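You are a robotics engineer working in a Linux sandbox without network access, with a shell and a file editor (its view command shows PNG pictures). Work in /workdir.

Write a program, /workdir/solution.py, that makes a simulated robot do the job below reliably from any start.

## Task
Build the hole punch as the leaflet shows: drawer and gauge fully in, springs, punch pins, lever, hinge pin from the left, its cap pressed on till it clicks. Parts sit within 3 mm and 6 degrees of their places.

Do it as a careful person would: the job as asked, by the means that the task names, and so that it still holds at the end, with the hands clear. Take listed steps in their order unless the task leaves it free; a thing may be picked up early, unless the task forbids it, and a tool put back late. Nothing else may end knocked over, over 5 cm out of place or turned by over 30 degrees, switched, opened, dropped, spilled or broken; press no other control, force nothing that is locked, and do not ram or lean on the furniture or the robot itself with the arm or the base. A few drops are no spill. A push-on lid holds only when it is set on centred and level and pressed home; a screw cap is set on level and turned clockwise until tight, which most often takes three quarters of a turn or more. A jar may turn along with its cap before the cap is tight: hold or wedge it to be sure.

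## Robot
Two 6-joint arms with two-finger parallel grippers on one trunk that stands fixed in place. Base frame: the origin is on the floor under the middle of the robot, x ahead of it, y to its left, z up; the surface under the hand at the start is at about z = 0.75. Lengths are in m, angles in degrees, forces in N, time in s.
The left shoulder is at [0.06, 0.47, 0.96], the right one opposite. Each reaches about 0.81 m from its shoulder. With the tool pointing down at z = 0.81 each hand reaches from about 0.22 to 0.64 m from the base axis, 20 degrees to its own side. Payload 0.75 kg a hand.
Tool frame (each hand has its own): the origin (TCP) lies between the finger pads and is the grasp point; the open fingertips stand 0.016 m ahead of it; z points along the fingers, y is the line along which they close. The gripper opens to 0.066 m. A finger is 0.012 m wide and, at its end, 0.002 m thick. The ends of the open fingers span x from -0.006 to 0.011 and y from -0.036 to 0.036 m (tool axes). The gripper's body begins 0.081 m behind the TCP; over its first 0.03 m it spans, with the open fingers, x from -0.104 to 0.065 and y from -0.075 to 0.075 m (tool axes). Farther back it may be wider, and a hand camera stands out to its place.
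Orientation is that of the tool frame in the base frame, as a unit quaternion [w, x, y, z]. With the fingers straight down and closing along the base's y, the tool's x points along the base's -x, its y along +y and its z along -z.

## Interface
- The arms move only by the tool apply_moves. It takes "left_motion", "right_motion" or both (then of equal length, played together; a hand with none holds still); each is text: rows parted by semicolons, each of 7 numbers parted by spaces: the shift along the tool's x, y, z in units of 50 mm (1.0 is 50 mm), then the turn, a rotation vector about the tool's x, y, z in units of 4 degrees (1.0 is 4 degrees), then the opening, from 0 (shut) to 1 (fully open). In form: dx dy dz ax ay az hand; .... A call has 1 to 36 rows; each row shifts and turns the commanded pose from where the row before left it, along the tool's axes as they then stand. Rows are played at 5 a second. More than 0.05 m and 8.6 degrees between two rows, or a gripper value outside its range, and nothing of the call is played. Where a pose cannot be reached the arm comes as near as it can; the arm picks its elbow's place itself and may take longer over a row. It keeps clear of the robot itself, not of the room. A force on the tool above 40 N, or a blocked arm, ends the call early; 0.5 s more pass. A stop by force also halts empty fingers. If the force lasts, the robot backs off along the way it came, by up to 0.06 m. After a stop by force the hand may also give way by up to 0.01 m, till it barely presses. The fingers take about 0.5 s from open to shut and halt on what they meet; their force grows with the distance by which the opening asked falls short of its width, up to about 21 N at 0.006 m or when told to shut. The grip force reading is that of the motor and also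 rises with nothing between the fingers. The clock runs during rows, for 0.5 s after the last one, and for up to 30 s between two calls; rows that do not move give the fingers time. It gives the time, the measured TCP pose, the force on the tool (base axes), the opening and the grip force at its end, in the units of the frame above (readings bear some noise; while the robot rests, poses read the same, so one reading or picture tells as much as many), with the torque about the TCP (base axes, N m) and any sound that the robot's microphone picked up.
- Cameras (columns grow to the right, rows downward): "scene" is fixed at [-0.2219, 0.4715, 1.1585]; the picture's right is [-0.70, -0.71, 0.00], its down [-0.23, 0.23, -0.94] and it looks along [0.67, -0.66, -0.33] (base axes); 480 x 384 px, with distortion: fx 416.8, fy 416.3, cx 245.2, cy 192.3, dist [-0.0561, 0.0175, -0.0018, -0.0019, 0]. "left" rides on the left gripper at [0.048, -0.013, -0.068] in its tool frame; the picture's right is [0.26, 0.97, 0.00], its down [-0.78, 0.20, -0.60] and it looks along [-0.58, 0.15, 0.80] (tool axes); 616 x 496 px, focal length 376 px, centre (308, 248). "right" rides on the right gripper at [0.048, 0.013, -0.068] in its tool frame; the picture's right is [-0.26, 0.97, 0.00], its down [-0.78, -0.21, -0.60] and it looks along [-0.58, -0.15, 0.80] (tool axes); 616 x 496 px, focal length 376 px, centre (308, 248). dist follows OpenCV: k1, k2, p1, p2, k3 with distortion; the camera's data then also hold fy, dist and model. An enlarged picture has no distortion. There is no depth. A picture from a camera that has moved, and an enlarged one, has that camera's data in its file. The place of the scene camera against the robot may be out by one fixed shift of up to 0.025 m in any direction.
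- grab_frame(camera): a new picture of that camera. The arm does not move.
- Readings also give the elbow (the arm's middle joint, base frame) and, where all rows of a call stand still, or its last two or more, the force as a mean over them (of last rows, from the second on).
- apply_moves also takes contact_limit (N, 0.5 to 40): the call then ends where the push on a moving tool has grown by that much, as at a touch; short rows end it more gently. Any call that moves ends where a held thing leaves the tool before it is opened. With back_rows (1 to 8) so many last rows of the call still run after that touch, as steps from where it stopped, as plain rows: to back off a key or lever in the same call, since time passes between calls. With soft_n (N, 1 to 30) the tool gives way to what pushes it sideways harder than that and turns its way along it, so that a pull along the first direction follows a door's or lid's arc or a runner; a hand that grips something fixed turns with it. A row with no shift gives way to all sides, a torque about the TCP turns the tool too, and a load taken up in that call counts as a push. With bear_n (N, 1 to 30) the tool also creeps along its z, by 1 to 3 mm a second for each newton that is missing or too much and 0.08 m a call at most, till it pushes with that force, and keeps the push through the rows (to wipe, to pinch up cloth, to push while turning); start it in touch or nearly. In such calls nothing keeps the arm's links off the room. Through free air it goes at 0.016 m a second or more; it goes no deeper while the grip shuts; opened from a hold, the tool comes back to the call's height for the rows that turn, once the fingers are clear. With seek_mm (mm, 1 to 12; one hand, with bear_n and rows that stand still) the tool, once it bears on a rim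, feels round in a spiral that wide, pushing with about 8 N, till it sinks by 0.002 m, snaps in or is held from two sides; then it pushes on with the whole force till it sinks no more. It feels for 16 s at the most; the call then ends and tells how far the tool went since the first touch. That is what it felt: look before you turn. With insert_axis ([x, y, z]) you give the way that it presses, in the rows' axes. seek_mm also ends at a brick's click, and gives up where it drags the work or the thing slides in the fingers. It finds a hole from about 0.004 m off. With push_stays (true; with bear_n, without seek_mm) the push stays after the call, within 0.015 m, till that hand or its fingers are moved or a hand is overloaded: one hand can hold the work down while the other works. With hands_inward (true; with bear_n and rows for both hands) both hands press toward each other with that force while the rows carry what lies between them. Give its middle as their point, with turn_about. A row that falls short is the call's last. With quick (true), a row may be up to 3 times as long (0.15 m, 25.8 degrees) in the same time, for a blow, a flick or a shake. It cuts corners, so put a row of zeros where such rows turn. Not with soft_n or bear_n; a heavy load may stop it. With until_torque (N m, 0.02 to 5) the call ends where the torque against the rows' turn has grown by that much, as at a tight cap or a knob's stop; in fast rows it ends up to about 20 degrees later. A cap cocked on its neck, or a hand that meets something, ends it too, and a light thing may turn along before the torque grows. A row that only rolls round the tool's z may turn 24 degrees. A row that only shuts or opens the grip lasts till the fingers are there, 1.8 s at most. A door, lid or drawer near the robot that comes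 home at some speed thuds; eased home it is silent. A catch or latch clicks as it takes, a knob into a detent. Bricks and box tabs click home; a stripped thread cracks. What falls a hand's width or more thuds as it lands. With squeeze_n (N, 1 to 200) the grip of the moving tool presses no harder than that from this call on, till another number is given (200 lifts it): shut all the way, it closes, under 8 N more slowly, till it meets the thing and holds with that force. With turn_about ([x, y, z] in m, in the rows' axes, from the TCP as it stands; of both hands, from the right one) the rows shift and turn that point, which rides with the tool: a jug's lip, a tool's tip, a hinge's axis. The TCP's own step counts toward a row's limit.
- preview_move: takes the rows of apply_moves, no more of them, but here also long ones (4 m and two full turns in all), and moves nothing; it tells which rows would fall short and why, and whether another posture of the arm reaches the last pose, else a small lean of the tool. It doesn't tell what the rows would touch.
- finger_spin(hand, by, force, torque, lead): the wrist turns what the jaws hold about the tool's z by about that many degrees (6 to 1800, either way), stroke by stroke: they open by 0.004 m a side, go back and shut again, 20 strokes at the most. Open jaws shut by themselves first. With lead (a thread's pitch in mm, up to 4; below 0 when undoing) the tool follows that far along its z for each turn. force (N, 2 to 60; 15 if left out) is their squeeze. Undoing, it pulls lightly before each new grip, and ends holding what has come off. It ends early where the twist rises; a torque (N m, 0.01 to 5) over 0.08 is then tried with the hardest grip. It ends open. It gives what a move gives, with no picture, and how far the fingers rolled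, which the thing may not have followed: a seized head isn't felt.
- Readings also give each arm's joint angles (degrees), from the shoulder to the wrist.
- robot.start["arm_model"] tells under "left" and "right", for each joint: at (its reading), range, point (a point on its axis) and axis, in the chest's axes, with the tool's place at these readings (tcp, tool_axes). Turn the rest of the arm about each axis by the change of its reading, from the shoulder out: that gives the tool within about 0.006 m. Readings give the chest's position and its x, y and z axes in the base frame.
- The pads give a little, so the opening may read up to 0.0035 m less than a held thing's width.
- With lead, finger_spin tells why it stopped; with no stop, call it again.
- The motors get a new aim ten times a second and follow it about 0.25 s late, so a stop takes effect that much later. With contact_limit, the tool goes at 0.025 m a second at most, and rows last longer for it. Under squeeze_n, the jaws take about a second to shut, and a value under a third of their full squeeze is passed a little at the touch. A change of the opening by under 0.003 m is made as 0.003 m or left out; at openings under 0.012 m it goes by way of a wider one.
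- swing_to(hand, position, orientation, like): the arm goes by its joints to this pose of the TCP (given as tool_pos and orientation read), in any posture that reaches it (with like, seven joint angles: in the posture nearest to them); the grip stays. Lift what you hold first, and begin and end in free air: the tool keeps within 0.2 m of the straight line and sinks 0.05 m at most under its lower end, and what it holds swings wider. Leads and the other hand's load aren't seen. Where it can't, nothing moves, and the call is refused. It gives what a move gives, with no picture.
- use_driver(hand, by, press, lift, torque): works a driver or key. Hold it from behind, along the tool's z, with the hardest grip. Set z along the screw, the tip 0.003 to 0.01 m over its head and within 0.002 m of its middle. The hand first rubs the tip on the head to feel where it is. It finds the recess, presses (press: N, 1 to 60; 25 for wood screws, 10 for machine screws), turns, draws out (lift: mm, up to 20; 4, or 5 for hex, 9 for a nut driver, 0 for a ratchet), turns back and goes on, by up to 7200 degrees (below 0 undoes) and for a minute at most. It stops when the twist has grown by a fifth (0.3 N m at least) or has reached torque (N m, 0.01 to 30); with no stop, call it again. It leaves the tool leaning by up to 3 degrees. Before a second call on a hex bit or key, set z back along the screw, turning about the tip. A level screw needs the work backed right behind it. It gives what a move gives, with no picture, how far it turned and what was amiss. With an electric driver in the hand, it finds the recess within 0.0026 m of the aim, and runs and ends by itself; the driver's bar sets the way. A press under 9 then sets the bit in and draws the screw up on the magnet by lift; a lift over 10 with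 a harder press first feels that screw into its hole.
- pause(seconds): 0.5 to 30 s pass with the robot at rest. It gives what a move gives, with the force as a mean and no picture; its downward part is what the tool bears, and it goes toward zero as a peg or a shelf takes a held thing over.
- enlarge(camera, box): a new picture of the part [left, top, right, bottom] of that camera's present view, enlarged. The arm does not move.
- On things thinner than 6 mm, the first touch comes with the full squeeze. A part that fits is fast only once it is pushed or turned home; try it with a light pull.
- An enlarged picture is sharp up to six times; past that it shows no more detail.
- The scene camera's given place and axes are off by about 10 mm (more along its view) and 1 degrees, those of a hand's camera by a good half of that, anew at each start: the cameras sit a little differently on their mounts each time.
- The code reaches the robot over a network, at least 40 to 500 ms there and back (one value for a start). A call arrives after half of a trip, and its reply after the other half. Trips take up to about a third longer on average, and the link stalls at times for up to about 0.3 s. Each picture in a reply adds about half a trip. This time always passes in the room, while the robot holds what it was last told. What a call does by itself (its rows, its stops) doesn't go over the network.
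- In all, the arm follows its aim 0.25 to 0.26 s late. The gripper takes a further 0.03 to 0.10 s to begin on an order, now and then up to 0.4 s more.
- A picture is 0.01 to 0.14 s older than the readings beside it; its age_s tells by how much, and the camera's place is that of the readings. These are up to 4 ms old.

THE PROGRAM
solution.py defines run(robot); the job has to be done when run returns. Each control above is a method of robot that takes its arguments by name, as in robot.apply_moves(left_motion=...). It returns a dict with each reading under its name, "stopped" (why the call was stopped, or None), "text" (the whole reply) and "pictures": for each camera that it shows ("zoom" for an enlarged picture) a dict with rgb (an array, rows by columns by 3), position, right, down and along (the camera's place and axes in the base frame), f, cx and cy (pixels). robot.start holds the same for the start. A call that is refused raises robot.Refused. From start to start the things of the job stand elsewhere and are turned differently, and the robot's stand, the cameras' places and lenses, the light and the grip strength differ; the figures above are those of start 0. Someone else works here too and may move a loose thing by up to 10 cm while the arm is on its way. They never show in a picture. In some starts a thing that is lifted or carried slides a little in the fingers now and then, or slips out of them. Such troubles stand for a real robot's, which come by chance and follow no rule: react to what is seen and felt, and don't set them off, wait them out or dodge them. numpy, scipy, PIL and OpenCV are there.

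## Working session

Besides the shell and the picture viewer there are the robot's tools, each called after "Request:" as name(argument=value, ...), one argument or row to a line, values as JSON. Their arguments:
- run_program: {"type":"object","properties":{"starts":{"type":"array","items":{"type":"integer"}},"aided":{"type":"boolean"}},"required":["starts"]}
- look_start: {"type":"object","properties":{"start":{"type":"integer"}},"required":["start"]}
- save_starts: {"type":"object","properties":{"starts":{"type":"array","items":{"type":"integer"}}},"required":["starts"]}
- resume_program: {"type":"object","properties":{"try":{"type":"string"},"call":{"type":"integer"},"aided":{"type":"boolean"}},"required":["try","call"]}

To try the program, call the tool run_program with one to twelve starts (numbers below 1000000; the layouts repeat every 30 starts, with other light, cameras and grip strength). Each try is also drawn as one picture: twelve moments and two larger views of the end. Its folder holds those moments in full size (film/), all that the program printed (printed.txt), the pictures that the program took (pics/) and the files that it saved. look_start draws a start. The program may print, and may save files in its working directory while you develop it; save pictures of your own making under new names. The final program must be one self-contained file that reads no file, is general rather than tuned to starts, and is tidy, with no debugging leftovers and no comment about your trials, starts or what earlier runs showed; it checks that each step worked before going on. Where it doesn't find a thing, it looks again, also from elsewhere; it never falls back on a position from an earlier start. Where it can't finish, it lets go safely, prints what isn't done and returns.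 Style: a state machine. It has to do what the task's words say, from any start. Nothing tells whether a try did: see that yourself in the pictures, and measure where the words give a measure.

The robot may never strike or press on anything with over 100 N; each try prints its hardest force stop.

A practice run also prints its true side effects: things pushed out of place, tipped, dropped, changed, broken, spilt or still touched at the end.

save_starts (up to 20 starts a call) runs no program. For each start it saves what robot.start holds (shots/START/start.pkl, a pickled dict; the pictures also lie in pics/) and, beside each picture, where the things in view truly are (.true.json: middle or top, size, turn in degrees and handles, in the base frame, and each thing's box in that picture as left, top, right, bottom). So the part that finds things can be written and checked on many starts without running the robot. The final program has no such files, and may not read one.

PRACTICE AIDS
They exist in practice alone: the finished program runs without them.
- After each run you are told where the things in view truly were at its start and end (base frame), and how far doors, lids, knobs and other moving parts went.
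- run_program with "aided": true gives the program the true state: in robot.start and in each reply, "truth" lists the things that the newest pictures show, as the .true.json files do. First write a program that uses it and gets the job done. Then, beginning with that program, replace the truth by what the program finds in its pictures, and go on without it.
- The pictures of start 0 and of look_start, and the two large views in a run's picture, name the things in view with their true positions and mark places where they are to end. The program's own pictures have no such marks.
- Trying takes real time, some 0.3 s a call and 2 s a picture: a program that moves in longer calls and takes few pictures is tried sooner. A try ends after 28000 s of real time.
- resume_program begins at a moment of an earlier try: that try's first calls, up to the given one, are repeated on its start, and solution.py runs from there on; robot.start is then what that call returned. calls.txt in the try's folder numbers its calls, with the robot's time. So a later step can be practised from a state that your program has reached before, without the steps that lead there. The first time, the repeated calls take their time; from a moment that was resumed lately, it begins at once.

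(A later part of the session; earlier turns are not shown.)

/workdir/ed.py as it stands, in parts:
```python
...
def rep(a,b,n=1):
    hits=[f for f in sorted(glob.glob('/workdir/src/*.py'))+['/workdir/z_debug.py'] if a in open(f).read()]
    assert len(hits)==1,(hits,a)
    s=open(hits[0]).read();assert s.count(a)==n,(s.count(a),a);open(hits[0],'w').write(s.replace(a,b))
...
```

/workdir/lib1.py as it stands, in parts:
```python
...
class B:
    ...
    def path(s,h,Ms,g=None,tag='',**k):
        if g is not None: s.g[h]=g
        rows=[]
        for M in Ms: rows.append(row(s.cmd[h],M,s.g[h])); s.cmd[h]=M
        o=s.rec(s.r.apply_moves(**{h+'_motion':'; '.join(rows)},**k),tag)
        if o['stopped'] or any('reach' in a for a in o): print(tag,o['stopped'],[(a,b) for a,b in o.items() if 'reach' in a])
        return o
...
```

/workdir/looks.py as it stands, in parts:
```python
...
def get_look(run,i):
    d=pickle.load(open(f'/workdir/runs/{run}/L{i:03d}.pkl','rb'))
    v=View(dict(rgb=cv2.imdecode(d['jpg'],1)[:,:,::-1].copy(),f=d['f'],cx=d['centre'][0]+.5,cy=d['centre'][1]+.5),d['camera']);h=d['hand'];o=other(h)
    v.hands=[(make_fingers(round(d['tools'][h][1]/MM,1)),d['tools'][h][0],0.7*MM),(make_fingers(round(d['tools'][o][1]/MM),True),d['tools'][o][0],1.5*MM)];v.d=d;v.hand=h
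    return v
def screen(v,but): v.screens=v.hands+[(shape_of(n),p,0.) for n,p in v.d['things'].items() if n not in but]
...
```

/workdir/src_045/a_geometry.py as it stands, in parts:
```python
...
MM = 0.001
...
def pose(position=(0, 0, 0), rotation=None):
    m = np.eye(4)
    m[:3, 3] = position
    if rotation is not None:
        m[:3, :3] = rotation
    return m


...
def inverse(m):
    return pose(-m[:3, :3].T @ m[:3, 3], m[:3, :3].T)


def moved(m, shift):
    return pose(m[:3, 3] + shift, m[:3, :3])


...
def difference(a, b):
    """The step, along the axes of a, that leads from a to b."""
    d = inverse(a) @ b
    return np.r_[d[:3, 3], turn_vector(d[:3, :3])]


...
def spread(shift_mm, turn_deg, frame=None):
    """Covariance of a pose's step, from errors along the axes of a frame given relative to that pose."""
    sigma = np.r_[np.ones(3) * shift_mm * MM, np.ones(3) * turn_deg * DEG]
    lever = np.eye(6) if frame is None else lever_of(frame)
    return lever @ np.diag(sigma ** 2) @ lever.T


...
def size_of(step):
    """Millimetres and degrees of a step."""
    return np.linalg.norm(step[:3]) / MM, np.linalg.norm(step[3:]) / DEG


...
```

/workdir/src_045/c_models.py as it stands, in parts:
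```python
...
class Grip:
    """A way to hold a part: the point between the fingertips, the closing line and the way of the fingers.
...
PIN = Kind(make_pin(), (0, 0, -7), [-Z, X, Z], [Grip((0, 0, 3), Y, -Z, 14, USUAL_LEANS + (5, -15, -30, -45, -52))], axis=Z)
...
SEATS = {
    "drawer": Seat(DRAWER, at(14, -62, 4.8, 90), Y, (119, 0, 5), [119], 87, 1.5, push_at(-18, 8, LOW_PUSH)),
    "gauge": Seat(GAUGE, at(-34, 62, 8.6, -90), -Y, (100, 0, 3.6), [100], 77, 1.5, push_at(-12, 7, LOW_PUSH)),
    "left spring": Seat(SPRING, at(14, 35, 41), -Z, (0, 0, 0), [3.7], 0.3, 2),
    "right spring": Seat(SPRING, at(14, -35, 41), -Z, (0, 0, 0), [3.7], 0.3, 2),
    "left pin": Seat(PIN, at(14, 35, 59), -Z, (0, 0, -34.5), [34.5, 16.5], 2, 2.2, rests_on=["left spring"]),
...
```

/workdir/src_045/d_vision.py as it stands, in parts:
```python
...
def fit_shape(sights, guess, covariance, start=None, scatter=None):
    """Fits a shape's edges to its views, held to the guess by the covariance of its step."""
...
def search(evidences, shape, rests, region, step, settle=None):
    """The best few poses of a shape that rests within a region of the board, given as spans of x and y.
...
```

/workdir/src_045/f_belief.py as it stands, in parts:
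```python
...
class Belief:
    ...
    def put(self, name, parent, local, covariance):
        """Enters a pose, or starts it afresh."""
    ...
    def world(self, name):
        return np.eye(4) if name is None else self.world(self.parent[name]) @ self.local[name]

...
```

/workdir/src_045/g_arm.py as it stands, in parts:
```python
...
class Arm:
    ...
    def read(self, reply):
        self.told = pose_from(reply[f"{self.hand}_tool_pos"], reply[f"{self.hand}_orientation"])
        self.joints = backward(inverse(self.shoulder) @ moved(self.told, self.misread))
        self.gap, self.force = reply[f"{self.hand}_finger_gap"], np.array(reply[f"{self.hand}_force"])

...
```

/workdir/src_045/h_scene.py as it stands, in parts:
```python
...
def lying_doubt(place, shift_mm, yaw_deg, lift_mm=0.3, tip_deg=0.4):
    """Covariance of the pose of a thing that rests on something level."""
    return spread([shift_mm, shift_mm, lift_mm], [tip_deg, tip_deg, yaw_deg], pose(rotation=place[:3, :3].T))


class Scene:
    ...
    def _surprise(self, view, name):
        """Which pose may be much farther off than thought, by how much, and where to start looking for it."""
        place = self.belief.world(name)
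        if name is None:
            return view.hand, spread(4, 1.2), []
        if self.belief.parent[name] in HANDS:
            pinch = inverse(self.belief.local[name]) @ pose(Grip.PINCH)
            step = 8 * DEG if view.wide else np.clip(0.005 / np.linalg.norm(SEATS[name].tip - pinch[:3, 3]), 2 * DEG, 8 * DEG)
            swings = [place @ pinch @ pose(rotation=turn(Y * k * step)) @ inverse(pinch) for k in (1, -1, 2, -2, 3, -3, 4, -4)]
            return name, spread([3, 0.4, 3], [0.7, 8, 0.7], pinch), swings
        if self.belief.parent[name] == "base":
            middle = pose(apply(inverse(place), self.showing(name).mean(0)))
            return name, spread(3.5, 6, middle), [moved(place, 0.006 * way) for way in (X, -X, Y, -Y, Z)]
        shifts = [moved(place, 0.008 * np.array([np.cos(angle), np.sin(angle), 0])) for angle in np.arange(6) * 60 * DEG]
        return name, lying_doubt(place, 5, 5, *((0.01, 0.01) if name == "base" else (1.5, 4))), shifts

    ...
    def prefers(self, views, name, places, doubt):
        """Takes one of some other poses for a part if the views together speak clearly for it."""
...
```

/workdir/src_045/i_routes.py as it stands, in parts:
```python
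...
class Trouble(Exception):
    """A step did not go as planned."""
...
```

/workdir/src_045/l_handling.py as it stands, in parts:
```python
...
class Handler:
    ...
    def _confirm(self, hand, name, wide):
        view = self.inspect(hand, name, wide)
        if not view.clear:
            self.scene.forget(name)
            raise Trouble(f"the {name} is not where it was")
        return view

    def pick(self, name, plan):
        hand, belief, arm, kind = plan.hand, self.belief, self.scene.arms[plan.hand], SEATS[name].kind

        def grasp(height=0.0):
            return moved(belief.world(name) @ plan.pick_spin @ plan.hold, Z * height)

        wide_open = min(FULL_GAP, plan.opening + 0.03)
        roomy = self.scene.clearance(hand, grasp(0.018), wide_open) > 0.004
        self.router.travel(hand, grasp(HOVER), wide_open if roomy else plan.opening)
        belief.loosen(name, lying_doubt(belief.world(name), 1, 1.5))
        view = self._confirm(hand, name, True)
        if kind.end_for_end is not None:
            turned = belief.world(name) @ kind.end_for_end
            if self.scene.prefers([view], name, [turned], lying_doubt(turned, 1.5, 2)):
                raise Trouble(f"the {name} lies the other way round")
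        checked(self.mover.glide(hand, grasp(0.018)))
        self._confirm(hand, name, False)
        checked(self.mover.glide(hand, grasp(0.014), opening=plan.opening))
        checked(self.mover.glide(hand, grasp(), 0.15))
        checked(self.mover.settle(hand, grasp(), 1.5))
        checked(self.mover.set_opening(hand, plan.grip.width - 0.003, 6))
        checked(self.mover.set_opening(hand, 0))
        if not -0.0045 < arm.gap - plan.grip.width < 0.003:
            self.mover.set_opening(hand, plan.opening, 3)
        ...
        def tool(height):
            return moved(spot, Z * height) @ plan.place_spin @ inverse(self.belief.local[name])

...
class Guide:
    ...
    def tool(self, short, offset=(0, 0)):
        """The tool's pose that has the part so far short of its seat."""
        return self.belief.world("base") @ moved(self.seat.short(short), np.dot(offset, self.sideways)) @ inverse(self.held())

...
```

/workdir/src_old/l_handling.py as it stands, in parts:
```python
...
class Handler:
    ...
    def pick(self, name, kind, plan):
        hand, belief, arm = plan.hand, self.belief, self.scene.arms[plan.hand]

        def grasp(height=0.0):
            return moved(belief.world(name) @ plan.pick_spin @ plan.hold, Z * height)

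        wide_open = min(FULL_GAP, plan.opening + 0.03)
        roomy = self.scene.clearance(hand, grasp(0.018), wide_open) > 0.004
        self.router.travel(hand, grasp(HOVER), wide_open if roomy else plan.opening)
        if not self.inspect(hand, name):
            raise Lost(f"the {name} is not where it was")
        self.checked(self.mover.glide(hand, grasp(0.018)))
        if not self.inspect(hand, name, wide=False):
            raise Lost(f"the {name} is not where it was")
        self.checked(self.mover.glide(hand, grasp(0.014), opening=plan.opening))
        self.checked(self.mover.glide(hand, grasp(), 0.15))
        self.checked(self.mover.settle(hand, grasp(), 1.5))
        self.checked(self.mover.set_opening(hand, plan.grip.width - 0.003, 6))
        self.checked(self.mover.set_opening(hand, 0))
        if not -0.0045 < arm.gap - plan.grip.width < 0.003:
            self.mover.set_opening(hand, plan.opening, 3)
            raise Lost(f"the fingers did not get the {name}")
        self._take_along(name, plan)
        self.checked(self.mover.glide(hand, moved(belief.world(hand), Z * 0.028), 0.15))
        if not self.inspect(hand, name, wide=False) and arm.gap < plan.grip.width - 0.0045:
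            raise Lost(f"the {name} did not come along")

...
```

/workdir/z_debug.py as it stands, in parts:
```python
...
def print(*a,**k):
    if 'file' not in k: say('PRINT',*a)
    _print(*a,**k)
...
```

View /workdir/pics/a.png

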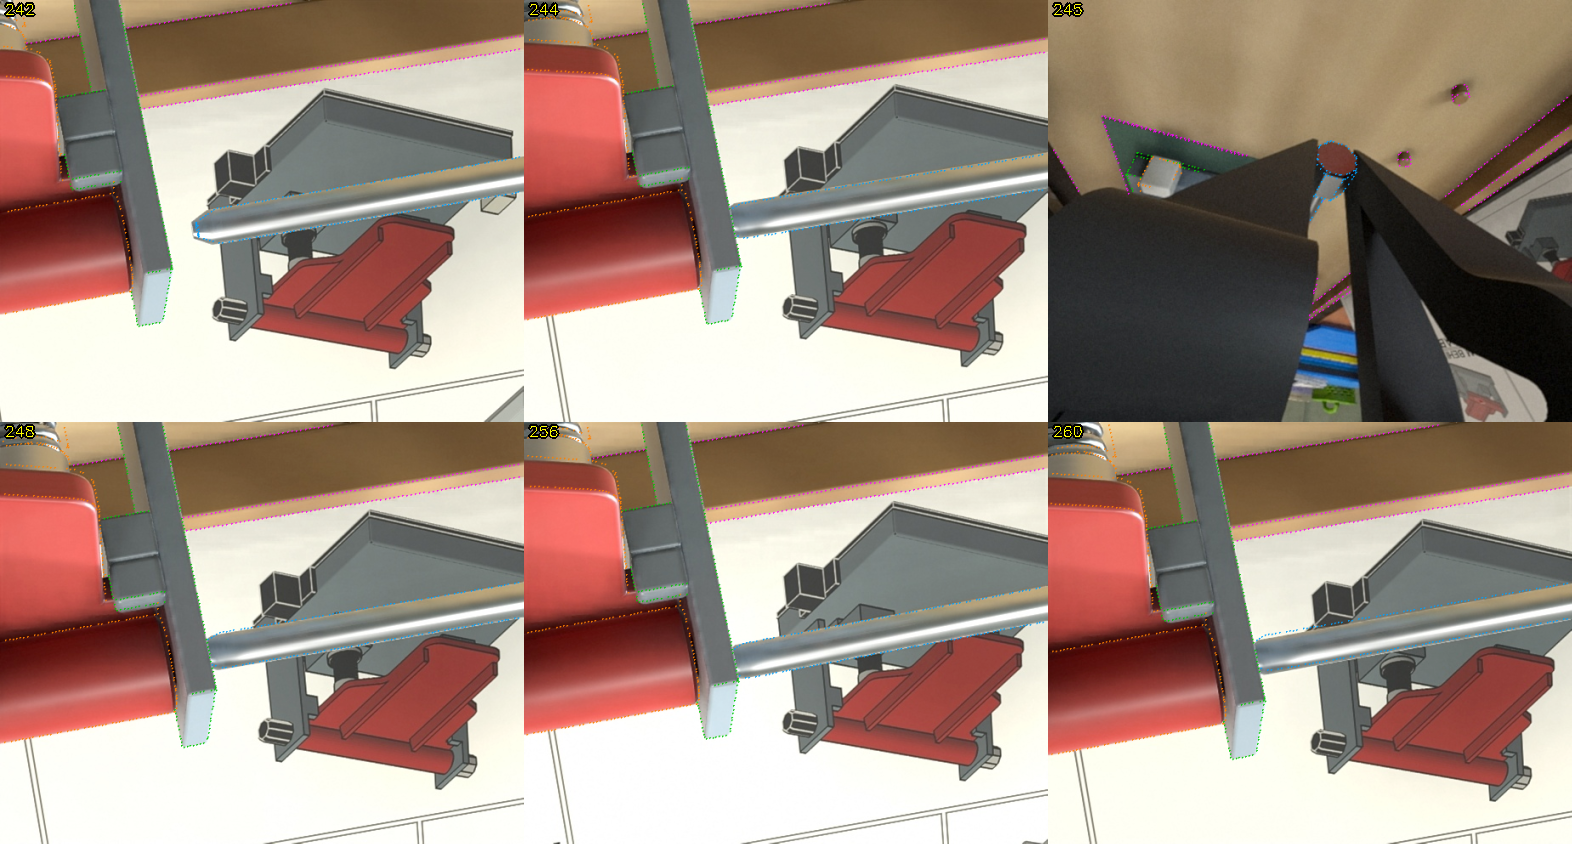

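```bash
cd /workdir; cat src/i_routes.py; cat > tries1.py <<'E'
import glob,re,collections,os
st=collections.defaultdict(list)
for run in sorted(glob.glob('runs/04[0236]_*')):
    if not os.path.exists(run+'/out.txt'): continue
    state=None;cur=None
    for l in open(run+'/out.txt'):
        m=re.search(r'==== S\d+ (\w+) (.*?) (None|\()',l)
        if m:
            if cur: st[cur[0]].append((cur[1],cur[2],os.path.basename(run)))
            cur=[m.group(2),collections.Counter(),None] if m.group(1)=='insert' else None
        if cur:
            m=re.search(r'watch \w+ True (.*)',l)
            if m and cur[2] is None: cur[2]=m.group(1)
            m=re.search(r'F . go_on ([\d.-]+)',l)
            if m: cur[1][m.group(1)]+=1
for n,key in(('hinge pin','120.0'),('drawer','114.5'),('gauge','95.5'),('left pin','30.0'),('right pin','30.0'),('left pin','12.0'),('right pin','12.0'),('cap','7.5'),('lever','15.3'),('lever','1.0'),('left spring','0.3'),('right spring','0.3')):
    print(n,key,sorted(collections.Counter(c[key] for c,w,r in st[n]).items()))
for c,w,r in st['hinge pin']: print(r,c['120.0'],w)
E
python3 tries1.py
```

```text
# ---------------------------------------------------------------- ways through the room

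DOWN = np.diag([-1.0, 1.0, -1.0])


class Trouble(Exception):
    """A step did not go as planned."""


def facing(yaw, lean):
    """The tool's axes when it points down, leaning by some degrees, with its camera looking toward the yaw."""
    return turn(Z * yaw * DEG) @ turn(Y * -lean * DEG) @ DOWN


class Router:
    """Finds viewpoints and free ways, and goes along them."""

    def __init__(self, scene):
        self.scene, self.belief, self.mover = scene, scene.belief, scene.mover

    def load(self, hand):
        name = self.scene.held_by(hand)
        return name and (self.scene.shapes[name], self.belief.local[name])

    def above(self, hand, tool, height):
        """The pose so much higher, drawn in toward the shoulder where the arm would be stretched out."""
        inward = unit((self.belief.world(f"{hand} shoulder") - tool)[:3, 3] * (X + Y))
        tops = np.array([moved(tool, height * (Z + inward * share)) for share in np.linspace(0, 1, 11)])
        bends = self.belief.joints_for(hand, tops)[:, 2]
        return tops[np.argmax(np.minimum(bends, min(45 * DEG, self.belief.joints_for(hand, tool)[2] - DEG)))]

    def way_to(self, hand, goal, margin, gap=None):
        """The lowest way that goes up, across and down and keeps the margin; None if there is none."""
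        start, load = self.belief.world(hand), self.load(hand)
        floor = max(start[2, 3], goal[2, 3])
        for rise in (0, 0.02, 0.045, 0.075, 0.11, 0.15):
            level = max(floor, min(start[2, 3], goal[2, 3]) + rise)
            tops = [self.above(hand, end, level - end[2, 3]) if rise else end for end in (start, goal)]
            first, last = (self.belief.joints_for(hand, top) for top in tops)
            across = np.linspace(first, last, int(np.abs(last - first).max() / (2.5 * DEG)) + 2)
            path = np.vstack([self.mover.line_to(hand, tops[0]), across, self.mover.line_to(hand, goal, tops[1])])
            if joint_margin(path[1:]).min() > min(0, joint_margin(path[0])) and self._free(hand, path, across, margin, gap, load):
                return path
        return None

    def _free(self, hand, path, across, margin, gap, load):
        def room(joints):
            return self.scene.clearance(hand, self.belief.tool_at(hand, joints), gap, load, within=margin + MM)

        ends = min(room(path[0]), room(path[-1]), margin) - MM
        arm_ends = min(self.scene.arm_clearance(hand, path[0]), max(self.scene.arm_clearance(hand, path[-1]), 0.015), 0.035) - 3 * MM
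        return (all(room(joints) > margin for joints in across[1:-1]) and all(room(joints) > ends for joints in path[::2])
                and all(self.scene.arm_clearance(hand, joints) > arm_ends for joints in path[::2]))

    def travel(self, hand, goal, opening=None):
        """Takes the tool to a pose in free air; the other arm makes way if it has to."""
        gap = max(self.scene.arms[hand].gap, opening or 0)
        crowded = bool(self.scene.arm_clearance(hand, self.belief.joints_for(hand, goal)) < 0.015)
        for margin, parked in ((0.015, [other(hand)] * crowded), (0.015, [other(hand)]), (0.006, []), (0.006, [hand])):
            for idle in parked:
                if not self.scene.held_by(idle):
                    self.park(idle)
            path = self.way_to(hand, goal, margin, gap)
            if path is not None:
                reason = self.mover.follow(hand, path, 0.5 if self.scene.held_by(hand) else 0.9, opening)
                if reason:
                    raise Trouble(f"the {hand} hand was stopped on its way: {reason}")
                return
        raise Trouble(f"there is no free way for the {hand} hand")

    def lift(self, hand):
        """Raises a hand that is down among the things."""
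        tool = self.belief.world(hand)
        if self.scene.clearance(hand, tool, load=self.load(hand)) < 0.025 or tool[2, 3] < 0.06:
            self.mover.glide(hand, self.above(hand, tool, 0.035), free=False)

    def draw_out(self, hand):
        """Takes a load from under the platform's edge: level with the board, along the edge as far as need be, and away."""
        tool, (shape, held), things = self.belief.world(hand), self.load(hand), self.scene.things([self.scene.held_by(hand)])
        corners = apply(tool @ held, shape.corners)
        under = PLATFORM.corners[:, 0].max() - apply(inverse(self.belief.world("stand")), corners)[:, 0].min()
        if under < 0:
            return None

        def hindrance(way):
            legs = (np.linspace(a, b, int(np.linalg.norm(b - a) / 0.008) + 2) for a, b in zip(way, way[1:]))
            tools = np.array([moved(tool, shift + 3 * MM * Z) for leg in legs for shift in leg[1:]])
            gaps = [thing.gap_to(shape, inverse(place) @ there @ held, 3 * MM) for thing, place in things for there in tools]
            gaps += [self.scene.clearance(hand, there, within=3 * MM) for there in tools]
            return (3 * MM - np.array(gaps)).sum() + 0.02 * abs(way[1][1]) + (joint_margin(self.belief.joints_for(hand, tools)).min() < 3)

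        up = Z * (1.5 * MM - min(0, corners[:, 2].min()))
        ways = [[up, up + Y * aside, up + Y * aside + X * (under + 0.004)] for aside in np.linspace(-0.18, 0.18, 19)]
        reasons = (self.mover.glide(hand, moved(tool, shift), 0.15, free=False) for shift in min(ways, key=hindrance))
        return next(filter(None, reasons), None)

    def park(self, hand):
        """Takes an arm to its own side, high over the table."""
        side = 1 if hand == "left" else -1
        goal = self.belief.world("stand") @ pose([0.32, side * 0.40, 1.02], facing(-side * 15, 0))
        if size_of(difference(self.belief.world(hand), goal))[0] > 30:
            ways = (self.way_to(hand, goal, margin) for margin in (0.015, 0.003))
            path = next((way for way in ways if way is not None), None)
            if path is None:
                path = self.belief.joints_for(hand, np.array([self.above(hand, self.belief.world(hand), 0.08), goal]))
            self.mover.follow(hand, path, 0.9)

    def viewpoints(self, hand, target, dislike, distances, spots=((0, -0.2),), leans=range(-30, 31, 10)):
        """Reachable tool poses whose camera sees the target, best first; dislike rates the lines of view in degrees."""
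        mount = self.belief.local[f"{hand} camera"]
        axes = np.array([facing(yaw, lean) for yaw in range(-180, 180, 15) for lean in leans])
        tools, costs = [], []
        for (rank, distance), (place, spot) in itertools.product(enumerate(distances), enumerate(spots)):
            ray = mount[:3, :3] @ unit([*spot, 1])
            tool = np.tile(np.eye(4), (len(axes), 1, 1))
            tool[:, :3, :3], tool[:, :3, 3] = axes, target - axes @ (mount[:3, 3] + ray * distance)
            tools.append(tool)
            costs.append(dislike(axes @ ray) + 4 * rank + place)
        tools, costs = np.concatenate(tools), np.concatenate(costs)
        joints = self.belief.joints_for(hand, tools)
        costs += np.abs(joints - self.scene.arms[hand].joints).sum(1) / DEG / 25 + np.abs(joints[:, 3]) / DEG / 10
        order = np.argsort(costs)
        order = order[joint_margin(joints[order]) > 8]
        return tools[order], joints[order], costs[order]

    def view_from_above(self, hand, target, sight=-Z, distances=(0.26, 0.3, 0.34)):
        """Takes a camera over a point; False if it cannot get there."""
        tools, angles, _ = self.viewpoints(hand, target, lambda rays: angle_between(rays, sight), distances)
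        for tool, joints in zip(tools[:60], angles):
            if tool[2, 3] > 0.125 and self.scene.clearance(hand, tool, FULL_GAP) > 0.025:
                if self.scene.arm_clearance(hand, joints) < 0.045:
                    self.park(other(hand))
                self.travel(hand, tool, FULL_GAP)
                return True
        return False

    def posts(self, hand, points, way, partner_poses, but, beside):
        """Tool poses, best first, whose camera sees the points across a way, and from another side than a given line of view."""
        scene, partner, arm = self.scene, other(hand), self.scene.arms[hand]
        target, mount = points.mean(0), self.belief.local[f"{hand} camera"]
        partner_joints = [self.belief.joints_for(partner, tool) for tool in partner_poses]
        screens = scene.things(but) + scene.furniture() + [(scene.hand_shape(partner), partner_poses[0])]

        def dislike(rays):
            along = np.maximum(0, np.abs(angle_between(rays, way) - 90) - 25)
            if beside is None:
                return along / 2
            return along / 4 + np.maximum(0, np.abs(angle_between(np.cross(rays, way), np.cross(beside, way)) - 90) - 40) / 2

        def hidden(tool):
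            eye = (tool @ mount)[:3, 3]
            return np.any([shape.hides(apply(inverse(place), eye), apply(inverse(place), points)) for shape, place in screens], 0)

        spots = ((0, -0.2), (0, -0.38), (-0.35, -0.35), (0.35, -0.35))
        tools, angles, costs = self.viewpoints(hand, target, dislike, (0.19, 0.23, 0.27, 0.32), spots, range(-20, 51, 10))
        if arm.opening == FULL_GAP and not self.load(hand):
            here = self.belief.world(hand)
            sight = target - (here @ mount)[:3, 3]
            tools, angles = np.concatenate([[here], tools]), np.vstack([arm.joints, angles])
            costs = np.r_[dislike(sight) + (np.linalg.norm(sight) - 0.19) * 100, costs]
        shown = scene.shows(hand, tools @ mount, points)
        costs = costs + 60 * (1 - shown.mean(1))
        queue = [(costs[k], k, False) for k in np.flatnonzero((shown.mean(1) > 0.5) & (tools[:, 2, 3] > 0.06))]
        heapq.heapify(queue)
        while queue:
            cost, k, rated = heapq.heappop(queue)
            if not rated:
                covered = hidden(tools[k])
                if (shown[k] * ~covered).mean() > 0.25:
                    heapq.heappush(queue, (cost + 80 * covered.mean(), k, True))
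            elif scene.clearance(hand, tools[k], FULL_GAP) > 0.02:
                if all(scene.arm_clearance(hand, angles[k], joints) > 0.04 for joints in partner_joints):
                    yield tools[k]

    def watch(self, hand, points, way, partner_poses, but=(), beside=None):
        """Takes a camera to the best post that it can get to. Gives whether there is one."""
        for tool in itertools.islice(self.posts(hand, points, way, partner_poses, but, beside), 60):
            if np.array_equal(tool, self.belief.world(hand)):
                return True
            path = self.way_to(hand, tool, 0.015, FULL_GAP)
            if path is not None:
                return not self.mover.follow(hand, path, 0.9, FULL_GAP)
        return False
hinge pin 120.0 [(1, 40), (2, 3), (3, 1), (14, 1), (15, 1)]
drawer 114.5 [(0, 8), (1, 39), (2, 2), (3, 5), (5, 1)]
gauge 95.5 [(0, 2), (1, 46), (2, 1)]
left pin 30.0 [(0, 1), (1, 47)]
right pin 30.0 [(1, 46)]
left pin 12.0 [(0, 1), (1, 46), (2, 1)]
right pin 12.0 [(1, 46)]
cap 7.5 [(1, 44)]
lever 15.3 [(0, 5), (1, 34), (2, 6), (3, 2), (5, 1), (9, 1)]
lever 1.0 [(0, 5), (1, 34), (2, 8), (3, 1), (4, 1)]
left spring 0.3 [(1, 32), (2, 5), (3, 3), (4, 1), (5, 3), (6, 1), (7, 1)]
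right spring 0.3 [(1, 27), (2, 9), (3, 9), (5, 1), (13, 1), (14, 1)]
040_start125 1 [-199.96   94.55  192.88]
040_start42 1 [-176.89   30.68  136.59]
040_start43 1 [-180.13   84.27  137.85]
040_start44 1 [-176.12   27.63  141.74]
040_start47 1 [-152.03   11.56  185.45]
040_start49 1 [-178.74   91.92  134.36]
040_start55 2 [-175.47   31.51  140.51]
040_start58 1 [-133.88   -1.84  268.95]
040_start63 1 [-179.79   90.32  140.69]
040_start81 1 [-196.55   29.8   192.33]
040_start84 1 [-178.85   32.78  139.04]
042_start1030 1 [-177.7    88.98  139.94]
042_start1156 2 [-179.8    92.89  138.85]
042_start1253 1 [-178.95   90.41  139.35]
042_start1376 1 [-177.35   88.98  140.09]
042_start1467 3 [-177.61   31.5   143.71]
042_start300 1 [-178.38   31.13  139.34]
042_start421 1 [-176.88   90.29  137.6 ]
042_start512 2 [-175.64   31.38  139.19]
042_start604 1 [-178.03   92.22  138.38]
042_start726 1 [-176.38   32.69  141.29]
042_start847 1 [-198.97   28.81  195.2 ]
042_start938 1 [-176.52   30.53  139.14]
043_start2013 1 [-176.41   28.35  139.24]
043_start2019 1 [-174.85   32.71  140.17]
043_start2023 1 [-175.74   32.47  137.63]
043_start2025 1 [-177.61   89.87  140.08]
043_start2028 1 [-175.45   31.99  139.27]
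043_start2030 1 [-179.27   88.15  136.95]
043_start2032 1 [-177.44   31.39  139.96]
043_start2034 1 [-163.83   32.82  175.51]
043_start2036 1 [-194.92   94.63  192.7 ]
043_start2039 1 [-178.71   31.18  138.45]
046_start2100 1 [-179.14   88.41  139.8 ]
046_start2131 1 [-176.83   89.15  138.35]
046_start2162 1 [-177.5    29.81  137.29]
046_start2194 1 [-175.54   31.63  138.33]
046_start2226 1 [-176.28   32.11  139.63]
046_start2257 1 [-175.46   31.4   140.09]
046_start2288 1 [-176.35   92.5   136.17]
046_start2320 1 [-175.65   29.84  137.11]
046_start2352 14 [-176.73   29.13  141.18]
046_start2352 15 [-173.89   29.04  141.91]
046_start2352 1 [-171.31   24.43  141.71]
046_start2384 1 [-179.74   35.11  138.99]
046_start2447 1 [-175.82   93.08  139.99]
```

```bash
cd /workdir; cat >> tries1.py <<'E'
print('----')
for n,key in(('right spring','0.3'),('left spring','0.3'),('lever','15.3'),('drawer','114.5')):
    print(n,[(r,c[key]) for c,w,r in st[n] if c[key]>=5])
E
python3 tries1.py | sed -n '/----/,$p'; cat ed.py; cat res.sh mk.sh
```

```text
----
right spring [('042_start512', 5), ('043_start2023', 14), ('046_start2162', 13)]
left spring [('040_start81', 7), ('042_start421', 5), ('043_start2013', 5), ('046_start2288', 5), ('046_start2352', 6)]
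lever [('040_start81', 9), ('043_start2019', 5)]
drawer [('043_start2019', 5)]
import glob
def rep(a,b,n=1):
    hits=[f for f in sorted(glob.glob('/workdir/src/*.py'))+['/workdir/z_debug.py'] if a in open(f).read()]
    assert len(hits)==1,(hits,a)
    s=open(hits[0]).read();assert s.count(a)==n,(s.count(a),a);open(hits[0],'w').write(s.replace(a,b))
def repspan(a,z,b):
    "replace from the start of a up to (not including) z"
    hits=[f for f in sorted(glob.glob('/workdir/src/*.py')) if a in open(f).read()]
    assert len(hits)==1,(hits,a)
    s=open(hits[0]).read();assert s.count(a)==1,a;i=s.index(a);j=s.index(z,i+len(a)) if z else len(s);open(hits[0],'w').write(s[:i]+b+s[j:])
#!/bin/bash
# res.sh RUN K [extra files]: build a solution that resumes from state K of RUN
cd /workdir; r=$1; k=$2; shift 2; ./mk.sh z_debug.py "$@"
python3 - <<P
import base64,zlib
open('solution.py','a').write("\nRESUME=%r\n"%base64.b64encode(zlib.compress(open('runs/$r/S$k.pkl','rb').read())))
P
grep "==== S$k" runs/$r/out.txt
#!/bin/bash
cd /workdir; if [ -z "$1" ]; then cat src/[a-y]_*.py | grep -v "#DBG" > solution.py; else cat src/[a-y]_*.py "$@" > solution.py; fi; python3 -c "exec(open('/workdir/solution.py').read())"
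```

```bash
cd /workdir; for r in 043_start2023 046_start2162; do echo $r; awk '/==== S.. insert right spring/{f=1} /==== S.. check right spring/{f=0} f' runs/$r/out.txt | grep "watch\|rim\|go_on\|PRINT\|====" | cut -c1-140; done; awk '/==== S.. insert right spring/{f=1} /==== S.. check right spring/{f=0} f' runs/046_start2162/out.txt | sed -n 1,50p | cut -c1-150
```

```text
043_start2023
[213] ==== S20 insert right spring ('left', 20) cpu 56 t 449.6
[216] watch right True [  47.08 -255.37  112.42]
[230]    F l go_on 0.2 short 3.8 aside [ 3.3 -1.1] rot [-0.2 -0.1 -0.1] F [-2.3  4.4  6. ]
[235]    rim done 9.9 [ 0.6 -0.3]
[240]    F l go_on 0.3 short 3.9 aside [-0.4  0.7] rot [-0.  -0.2 -0.1] F [-3.1  5.3  6.2]
[250]    F l go_on 0.3 short 3.8 aside [1.2 1.9] rot [-0.1 -0.1  0.2] F [-1.9  2.4  6.7]
[260]    F l go_on 0.3 short 3.4 aside [0.8 0.1] rot [-0.1 -0.   0.1] F [ 2.3 -5.6  8.7]
[271]    F l go_on 0.3 short 3.4 aside [1.3 1.1] rot [-0.1  0.   0.1] F [-0.8  1.8  5.5]
[284]    F l go_on 0.3 short 3.7 aside [-0.1  3. ] rot [-0.1 -0.3  0.2] F [ 1.9 -3.4  6.5]
[291]    F l go_on 0.3 short 3.5 aside [1.5 0.9] rot [-0.1 -0.1 -0. ] F [ 1.1 -1.5  6.2]
[300]    F l go_on 0.3 short 3.9 aside [-0.1  2.4] rot [-0.2 -0.2  0.1] F [-1.5  2.9  6.1]
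[310]    F l go_on 0.3 short 3.4 aside [1.7 1.1] rot [-0.3 -0.5 -0. ] F [ 3.7 -5.9  6.6]
[323]    F l go_on 0.3 short 3.4 aside [1.8 1.5] rot [-0.1 -0.5  0.2] F [-0.3  0.7  8.2]
[332]    F l go_on 0.3 short 4.0 aside [-1.   1.9] rot [-0.1 -0.1 -0. ] F [ 1.3 -4.   5.1]
[342]    F l go_on 0.3 short 3.2 aside [1.9 0.2] rot [ 0.1 -0.   0.4] F [-0.8  0.5  5.5]
[352]    F l go_on 0.3 short 4.0 aside [2.4 2.3] rot [-0.2 -0.  -0.1] F [-0.5  2.   4. ]
[360]    F l go_on 0.3 short 3.7 aside [-1.2 -0.2] rot [-0.1 -0.2  0.2] F [-1.   3.9  5.4]
[370]    F l go_on 0.3 short 3.7 aside [3.4 0.5] rot [-0.1 -0.2  0. ] F [-1.   2.4  6.7]
[372] PRINT Trouble in insert: the right spring does not go in
[372] ==== S21 recover right spring ('left', 20) cpu 73 t 719.2
[379] ==== S22 choose right spring ('left', 20) cpu 73 t 746.6
[379] ==== S23 insert right spring ('left', 20) cpu 73 t 746.6
[382] watch right True [  -7.98 -256.56  112.86]
[396]    F l go_on 0.2 short 4.0 aside [ 4.5 -0.1] rot [-0.  -0.6 -0.1] F [ 1.3 -2.1  6.5]
[401]    rim done 8.6 [ 0.3 -1.6]
[404]    F l go_on 0.3 short 0.6 aside [-0.3  0.3] rot [-0.1  0.1  0.1] F [-2.9  4.8  2.8]
046_start2162
[224] ==== S20 insert right spring ('left', 20) cpu 69 t 422.8
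[228] watch right True [  -9.56 -258.01  111.51]
[240]    F l go_on 0.2 short 1.5 aside [ 2.1 -2.8] rot [ 0.1 -0.3  0. ] F [ 0.4 -1.7  5.3]
[245]    rim done 9.7 [-0.5  1.3]
[247]    F l go_on 0.3 short 4.2 aside [0.7 0.9] rot [ 0.1 -0.5  0.2] F [-0.5  0.1  6.3]
[256]    F l go_on 0.3 short 4.1 aside [0.7 1.2] rot [-0.2 -0.6  0. ] F [-1.3  2.1  7.6]
[266]    F l go_on 0.3 short 4.1 aside [ 0.1 -1. ] rot [ 0.1 -0.4 -0.1] F [-3.5  5.2  5.9]
[274]    F l go_on 0.3 short 4.1 aside [1.7 1.9] rot [-0.1 -0.4  0. ] F [ 0.2 -0.2  5.9]
[282]    F l go_on 0.3 short 4.0 aside [-0.9  0.7] rot [ 0.  -0.2  0.1] F [-0.1 -1.3  6.6]
[289]    F l go_on 0.3 short 4.0 aside [2.5 1.2] rot [-0.  -0.5 -0.2] F [ 0.9 -0.9  7. ]
[296]    F l go_on 0.3 short 4.3 aside [0.6 2.8] rot [ 0.1 -0.4  0.2] F [-0.7  1.   7.6]
[304]    F l go_on 0.3 short 3.9 aside [-1.  -0.7] rot [-0.  -0.2  0.1] F [-0.2  0.9  8.5]
[314]    F l go_on 0.3 short 3.8 aside [0.9 1. ] rot [-0.2  0.1 -0.2] F [-2.   3.4  5.9]
[322]    F l go_on 0.3 short 4.2 aside [-1.1  2.3] rot [-0.  -0.5 -0. ] F [-5.5  7.7  4.8]
[332]    F l go_on 0.3 short 3.7 aside [1.  0.1] rot [ 0.  -0.3  0.2] F [ 1.6 -1.9  6.3]
[342]    F l go_on 0.3 short 4.2 aside [1.8 3. ] rot [ 0.  -0.4  0.1] F [-3.9  4.3  7. ]
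[350]    F l go_on 0.3 short 1.0 aside [-1.8 -0.7] rot [-0.1  0.1  0.2] F [0.3 0.2 3.3]
[224] ==== S20 insert right spring ('left', 20) cpu 69 t 422.8
[227] L103 left z1.0 board:0.93/286(0.3,0.0d) base:0.77/390(0.2,0.1d)
[228] watch right True [  -9.56 -258.01  111.51]
[229] L104 right z1.0 board:0.86/382(0.7,0.1d) base:0.79/416(0.1,0.0d)
[231] L105 right z1.0 board:0.85/381(0.0,0.0d) base:0.79/379(0.1,0.0d) right spring:0.81/13!(0.0,0.0d)
[232] L106 right z4.5 board:0.91/44(0.0,0.0d) base:0.74/490(0.1,0.0d) right spring:0.65/62(1.8,0.5d)
[233] L107 left z1.0 board:0.87/162(0.5,0.1d) base:0.78/403(0.3,0.1d) right spring:0.59/68(0.1,0.3d)
[234] L108 left z1.8 board:0.99/63(0.0,0.0d) base:0.77/471(0.1,0.0d) right spring:0.54/116(0.0,0.2d)
[234]    F l look short 15.1 aside [0.2 0.5] rot [-0.  -0.9  0.2] F [-5.1  7.  -1.8] base [-0.12 -0.35] 0.3
[235]    F l slide 11.7 short 11.9 aside [0.6 0.7] rot [-0.1 -0.1 -0. ] F [ 0.9 -1.5 -1.4]
[236] L109 right z4.4 board:0.99/41(0.0,0.1d) base:0.75/490(0.2,0.1d) right spring:0.49/56(0.3,0.2d)
[237] L110 left z1.8 board:0.99/60(0.1,0.0d) base:0.79/457(0.4,0.1d) right spring:0.56/115(0.0,0.2d)
[237]    F l look short 11.8 aside [0.3 0.4] rot [-0.1  0.1 -0.1] F [ 0.9 -1.5 -1.4] base [-0.13 -0.36] 0.2
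[238]    F l peck 6.7 short 7.5 aside [ 2.5 -1.7] rot [ 0.3 -0.3 -0.2] F [ 0.1 -0.9  3.9]
[239]    F l peck 6.7 short 6.7 aside [ 2.1 -3.5] rot [-0.1 -0.3 -0. ] F [ 0.6 -0.9  3.4]
[240]    F l go_on 0.2 short 1.5 aside [ 2.1 -2.8] rot [ 0.1 -0.3  0. ] F [ 0.4 -1.7  5.3]
[241] L111 right z4.5 board:1.00/20(0.0,0.0d) base:0.72/490(0.4,0.0d) right spring:0.78/41(0.1,0.1d)
[242] L112 left z1.8 board:0.97/66(0.2,0.1d) base:0.79/356(0.3,0.1d) right spring:0.59/98(0.0,0.1d)
[242]    F l look short 1.2 aside [ 2.  -2.8] rot [ 0.1 -0.2 -0.1] F [ 0.4 -1.7  5.3] base [ 0.02 -0.35] 0.2
[243]    F l slide 8.7 short 9.2 aside [0.  1.3] rot [ 0.3 -0.2 -0.1] F [-1.1  1.3 -0.2]
[244] L113 right z4.4 board:0.99/37(0.0,0.0d) base:0.74/490(0.2,0.0d) right spring:0.55/46(0.6,0.0d)
[245] L114 left z1.7 board:0.98/56(0.2,0.1d) base:0.78/448(0.3,0.0d) right spring:0.58/111(0.1,0.1d)
[245]    F l look short 9.7 aside [-0.5  1.3] rot [ 0.3 -0.2 -0.1] F [-1.1  1.3 -0.2] base [ 0.19 -0.32] 0.2
[245]    rim done 9.7 [-0.5  1.3]
[246]    F l peck 5.7 short 4.5 aside [-0.8 -0.2] rot [ 0. -0.  0.] F [-1.   0.1  3. ]
[247]    F l go_on 0.3 short 4.2 aside [0.7 0.9] rot [ 0.1 -0.5  0.2] F [-0.5  0.1  6.3]
[248] L115 right z4.4 board:1.00/23(0.0,0.0d) base:0.75/489(0.0,0.0d) right spring:0.50/46(0.3,0.0d)
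[249] L116 left z1.7 board:0.99/58(0.1,0.0d) base:0.79/411(0.1,0.0d) right spring:0.58/112(0.0,0.1d)
[249]    F l look short 4.1 aside [0.6 0.7] rot [ 0.1 -0.5  0.1] F [-0.5  0.1  6.3] base [ 0.17 -0.38] 0.2
[250]    F l slide 9.7 short 9.2 aside [0.7 0.8] rot [-0.  -0.2 -0. ] F [ 2.7 -3.7 -1.8]
[251] L117 right z4.4 board:0.99/37(0.1,0.0d) base:0.74/490(0.0,0.0d) right spring:0.56/40(0.1,0.0d)
[252] L118 left z1.7 board:0.98/60(0.2,0.1d) base:0.78/450(0.3,0.0d) right spring:0.56/113(0.0,0.0d)
[252]    F l look short 9.2 aside [0.5 0.8] rot [ 0.1 -0.1 -0.1] F [ 2.7 -3.7 -1.8] base [ 0.34 -0.35] 0.2
[253]    F l peck 5.7 short 4.4 aside [-0.2 -0.5] rot [-0.2  0.1  0.2] F [-0.8  1.8  3.8]
[254]    F l peck 5.7 short 4.7 aside [0.3 0.2] rot [-0.1  0.1  0. ] F [0.8 0.  3. ]
[255]    F l peck 5.7 short 5.3 aside [-0.1  0.2] rot [-0.2 -0.2  0. ] F [ 0.6 -0.6  3.5]
[256]    F l go_on 0.3 short 4.1 aside [0.7 1.2] rot [-0.2 -0.6  0. ] F [-1.3  2.1  7.6]
[257] L119 right z4.4 board:1.00/24(0.0,0.0d) base:0.75/490(0.4,0.0d) right spring:0.52/32(0.2,0.0d)
[258] L120 left z1.7 board:0.99/59(0.1,0.1d) base:0.79/421(0.2,0.1d) right spring:0.57/112(0.0,0.1d)
[258]    F l look short 4.0 aside [0.8 1. ] rot [-0.2 -0.6 -0.1] F [-1.3  2.1  7.6] base [ 0.18 -0.46] 0.2
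[259]    F l slide 9.7 short 9.3 aside [0.1 1.5] rot [ 0.1 -0.2 -0.1] F [ 2.8 -5.1 -0.9]
[260] L121 right z4.4 board:0.99/36(0.0,0.0d) base:0.74/490(0.1,0.0d) right spring:0.55/34(0.1,0.0d)
[261] L122 left z1.7 board:0.98/60(0.2,0.1d) base:0.79/438(0.4,0.1d) right spring:0.57/113(0.0,0.1d)
[261]    F l look short 9.1 aside [-0.8  1.1] rot [ 0.1  0.  -0.3] F [ 2.8 -5.1 -0.9] base [ 0.21 -0.36] 0.2
[262]    F l peck 5.7 short 5.0 aside [-0.3 -2.3] rot [-0.2  0.1 -0.2] F [-0.9  1.   3.5]
[263]    F l peck 5.7 short 5.2 aside [-0.7  0.4] rot [0.  0.  0.3] F [-0.1  0.1  3.1]
[264]    F l peck 5.7 short 5.5 aside [ 1.  -1.3] rot [-0.1 -0.1 -0.2] F [ 0.8 -0.8  3.7]
[265]    F l peck 5.7 short 4.1 aside [-0.7 -1.9] rot [-0.  -0.1  0. ] F [-1.7  3.2  4.1]
[266]    F l go_on 0.3 short 4.1 aside [ 0.1 -1. ] rot [ 0.1 -0.4 -0.1] F [-3.5  5.2  5.9]
[267] L123 right z4.4 board:1.00/24(0.0,0.0d) base:0.75/490(0.2,0.0d) right spring:0.51/46(0.4,0.1d)
```

```bash
cd /workdir; cp -r src src_046; python3 - <<'E'
from ed import *
rep('''        view = self._confirm(hand, name, True)
        if kind.end_for_end is not None:
            turned = belief.world(name) @ kind.end_for_end
            if self.scene.prefers([view], name, [turned], lying_doubt(turned, 1.5, 2)):
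                raise Trouble(f"the {name} lies the other way round")
''','''        self._check_direction(self._confirm(hand, name, True), name)
''')
rep('''        hand, belief, arm, kind = plan.hand, self.belief, self.scene.arms[plan.hand], SEATS[name].kind
''','''        hand, belief, arm = plan.hand, self.belief, self.scene.arms[plan.hand]
''')
rep('''    def pick(self, name, plan):
''','''    def _check_direction(self, view, name):
        """Of a part's two ends the plainer one always fits well, so the edges found are weighed against those missed."""
        kind, place = SEATS[name].kind, self.belief.world(name)
        if kind.end_for_end is None:
            return
        self.scene.screen(view, [name])
        kept, turned = (fit_shape([(view, kind.shape)], guess, lying_doubt(guess, 1.5, 2)) for guess in (place, place @ kind.end_for_end))
        if turned.count * (turned.support - 0.43) > kept.count * (kept.support - 0.43) + 3:
            self.belief.put(name, None, turned.pose, turned.covariance + spread(0.7, 1.5))
            raise Trouble(f"the {name} lies the other way round")

    def pick(self, name, plan):
''')
rep('''            return name, spread([3, 0.4, 3], [0.7, 8, 0.7], pinch), swings
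''','''            slides = [moved(place, -Z * distance * MM) for distance in (4, 8)]
            return name, spread([3, 0.4, 3], [0.7, 8, 0.7], pinch), swings + slides
''')
E
cat > slide1.py <<'E'
exec(open('/workdir/looks.py').read())
for k in (128,134,140):
    v=get_look('046_start2447',k);n='left pin';p=v.d['things'][n];screen(v,[n]);tool=v.d['tools'][v.hand][0]
    pinch=inverse(p)@tool@pose(Grip.PINCH);prior=spread([3,0.4,3],[0.7,8,0.7],pinch)+spread(.5,1)
    for d in (0,4,8):
        f=fit_shape([(v,PIN.shape)],p,prior,moved(p,-Z*d*MM),prior/4);print(k,d,round(f.support,2),f.count,(f.pose-p)[:3,3]*1000,size_of(difference(p,f.pose)))
E
python3 slide1.py; cat src/f_belief.py
```

```text
128 0 0.41 199 [-0.198 -0.297  0.169] (np.float64(0.39512334909060076), np.float64(0.8052706178604269))
128 4 0.79 176 [-0.232 -0.243 -6.297] (np.float64(6.305592973960543), np.float64(2.731874689373476))
128 8 0.79 176 [-0.232 -0.243 -6.297] (np.float64(6.305662832178698), np.float64(2.731513814184112))
134 0 0.49 186 [ 0.115  0.181 -1.391] (np.float64(1.4070865597747981), np.float64(1.287229645162597))
134 4 0.59 186 [-0.849 -1.219 -5.342] (np.float64(5.544338992225274), np.float64(2.9318598762744315))
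134 8 0.75 182 [-0.473 -0.666 -7.039] (np.float64(7.0859823078835), np.float64(2.6351974163883245))
140 0 0.44 123 [ 0.614  0.44  -0.496] (np.float64(0.903920595322023), np.float64(0.8082665028456466))
140 4 0.53 119 [-1.163 -1.517 -5.681] (np.float64(5.994195959645935), np.float64(0.4306559298798334))
140 8 0.71 115 [-0.976 -1.384 -5.984] (np.float64(6.218810054600509), np.float64(4.9932855995400445))
# ---------------------------------------------------------------- what is known about all poses

class Belief:
    """A Kalman filter over a tree of poses. The root is the parts board, its origin under the punch."""

    def __init__(self):
        self.local, self.parent, self.slot = {}, {}, {}
        self.offsets, self.readings = {}, {}
        self.covariance = np.zeros((0, 0))

    def put(self, name, parent, local, covariance):
        """Enters a pose, or starts it afresh."""
        if name not in self.slot:
            self.slot[name] = slice(len(self.covariance), len(self.covariance) + 6)
            self.covariance = np.pad(self.covariance, (0, 6))
        self.local[name], self.parent[name] = local, parent
        slot = self.slot[name]
        self.covariance[slot], self.covariance[:, slot] = 0, 0
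        self.covariance[slot, slot] = covariance

    def put_arm(self, hand, shoulder, joints, mount):
        self.put(f"{hand} shoulder", "stand", shoulder, spread(4, 0.7))
        self.put(f"{hand} joints", f"{hand} shoulder", forward(joints), np.diag((np.array([2, 2, 2, 4, 4, 4]) * DEG) ** 2))
        self.put(hand, f"{hand} joints", np.eye(4), PLAY)
        self.put(f"{hand} camera", hand, mount, spread([4, 4, 8], 0.7))
        self.offsets[f"{hand} joints"], self.readings[f"{hand} joints"] = np.zeros(6), joints

    def read_joints(self, hand, joints):
        """Follows an arm. What the readings miss fades and grows anew as the joints travel."""
        name, slot = f"{hand} joints", self.slot[hand]
        kept = np.exp(-np.linalg.norm(joints - self.readings[name]) / PLAY_SPAN)
        self.readings[name], self.local[name] = joints, forward(joints + self.offsets[name])
        self.local[hand] = between(np.eye(4), self.local[hand], kept)
        self.covariance[slot] *= kept
        self.covariance[:, slot] *= kept
        self.loosen(hand, PLAY * (1 - kept ** 2))

    def loosen(self, name, covariance):
        self.covariance[self.slot[name], self.slot[name]] += covariance

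    def world(self, name):
        return np.eye(4) if name is None else self.world(self.parent[name]) @ self.local[name]

    def joints_for(self, hand, tool):
        """The joint readings at which the tool truly has this pose; takes arrays of poses too."""
        return backward(inverse(self.world(f"{hand} shoulder")) @ tool @ inverse(self.local[hand])) - self.offsets[f"{hand} joints"]

    def tool_at(self, hand, joints):
        return self.world(f"{hand} shoulder") @ forward(joints + self.offsets[f"{hand} joints"]) @ self.local[hand]

    def _sway(self, name, seen_from):
        """How a pose moves, along its own axes and against another one, with each unknown."""
        sway, back = np.zeros((6, len(self.covariance))), inverse(self.world(name))
        for link, sign in ((name, 1), (seen_from, -1)):
            while link is not None:
                twists = joint_twists(self.readings[link] + self.offsets[link]) if link in self.offsets else np.eye(6)
                sway[:, self.slot[link]] += sign * lever_of(back @ self.world(link)) @ twists
                link = self.parent[link]
        return sway

    def doubt(self, name, seen_from=None):
        sway = self._sway(name, seen_from)
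        return sway @ self.covariance @ sway.T

    def correct(self, name, seen_from, place, covariance, prior):
        """Takes in a pose and its covariance that were found, against another pose, from that prior."""
        sway, weight = self._sway(name, seen_from), np.linalg.inv(prior)
        gain = self.covariance @ sway.T @ weight
        relative = inverse(self.world(seen_from)) @ place
        slack = (np.eye(6) - sway @ gain) @ difference(self.world(name), place)
        for share in (0, 1, 1):
            step = gain @ (difference(self.world(name), self.world(seen_from) @ relative) - share * slack)
            for link, slot in self.slot.items():
                if link in self.offsets:
                    self.offsets[link] = self.offsets[link] + step[slot]
                    self.local[link] = forward(self.readings[link] + self.offsets[link])
                else:
                    self.local[link] = stepped(self.local[link], step[slot])
        self.covariance -= gain @ (prior - covariance) @ gain.T
        self.covariance = (self.covariance + self.covariance.T) / 2

    def assume(self, name, seen_from, place, covariance):
        """Takes in what follows from a touch: the pose is there, within that covariance."""
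        prior = self.doubt(name, seen_from) + spread(0.01, 0.01)
        trust = prior @ np.linalg.inv(prior + covariance)
        now = self.world(name)
        self.correct(name, seen_from, stepped(now, trust @ difference(now, place)), prior - trust @ prior, prior)

    def attach(self, name, parent):
        """From now on the pose rides with another one."""
        change, slot = np.eye(len(self.covariance)), self.slot[name]
        change[slot] = self._sway(name, parent)
        self.local[name], self.parent[name] = inverse(self.world(parent)) @ self.world(name), parent
        self.covariance = change @ self.covariance @ change.T


PLAY, PLAY_SPAN = spread(0.9, 0.25), 30 * DEG
```

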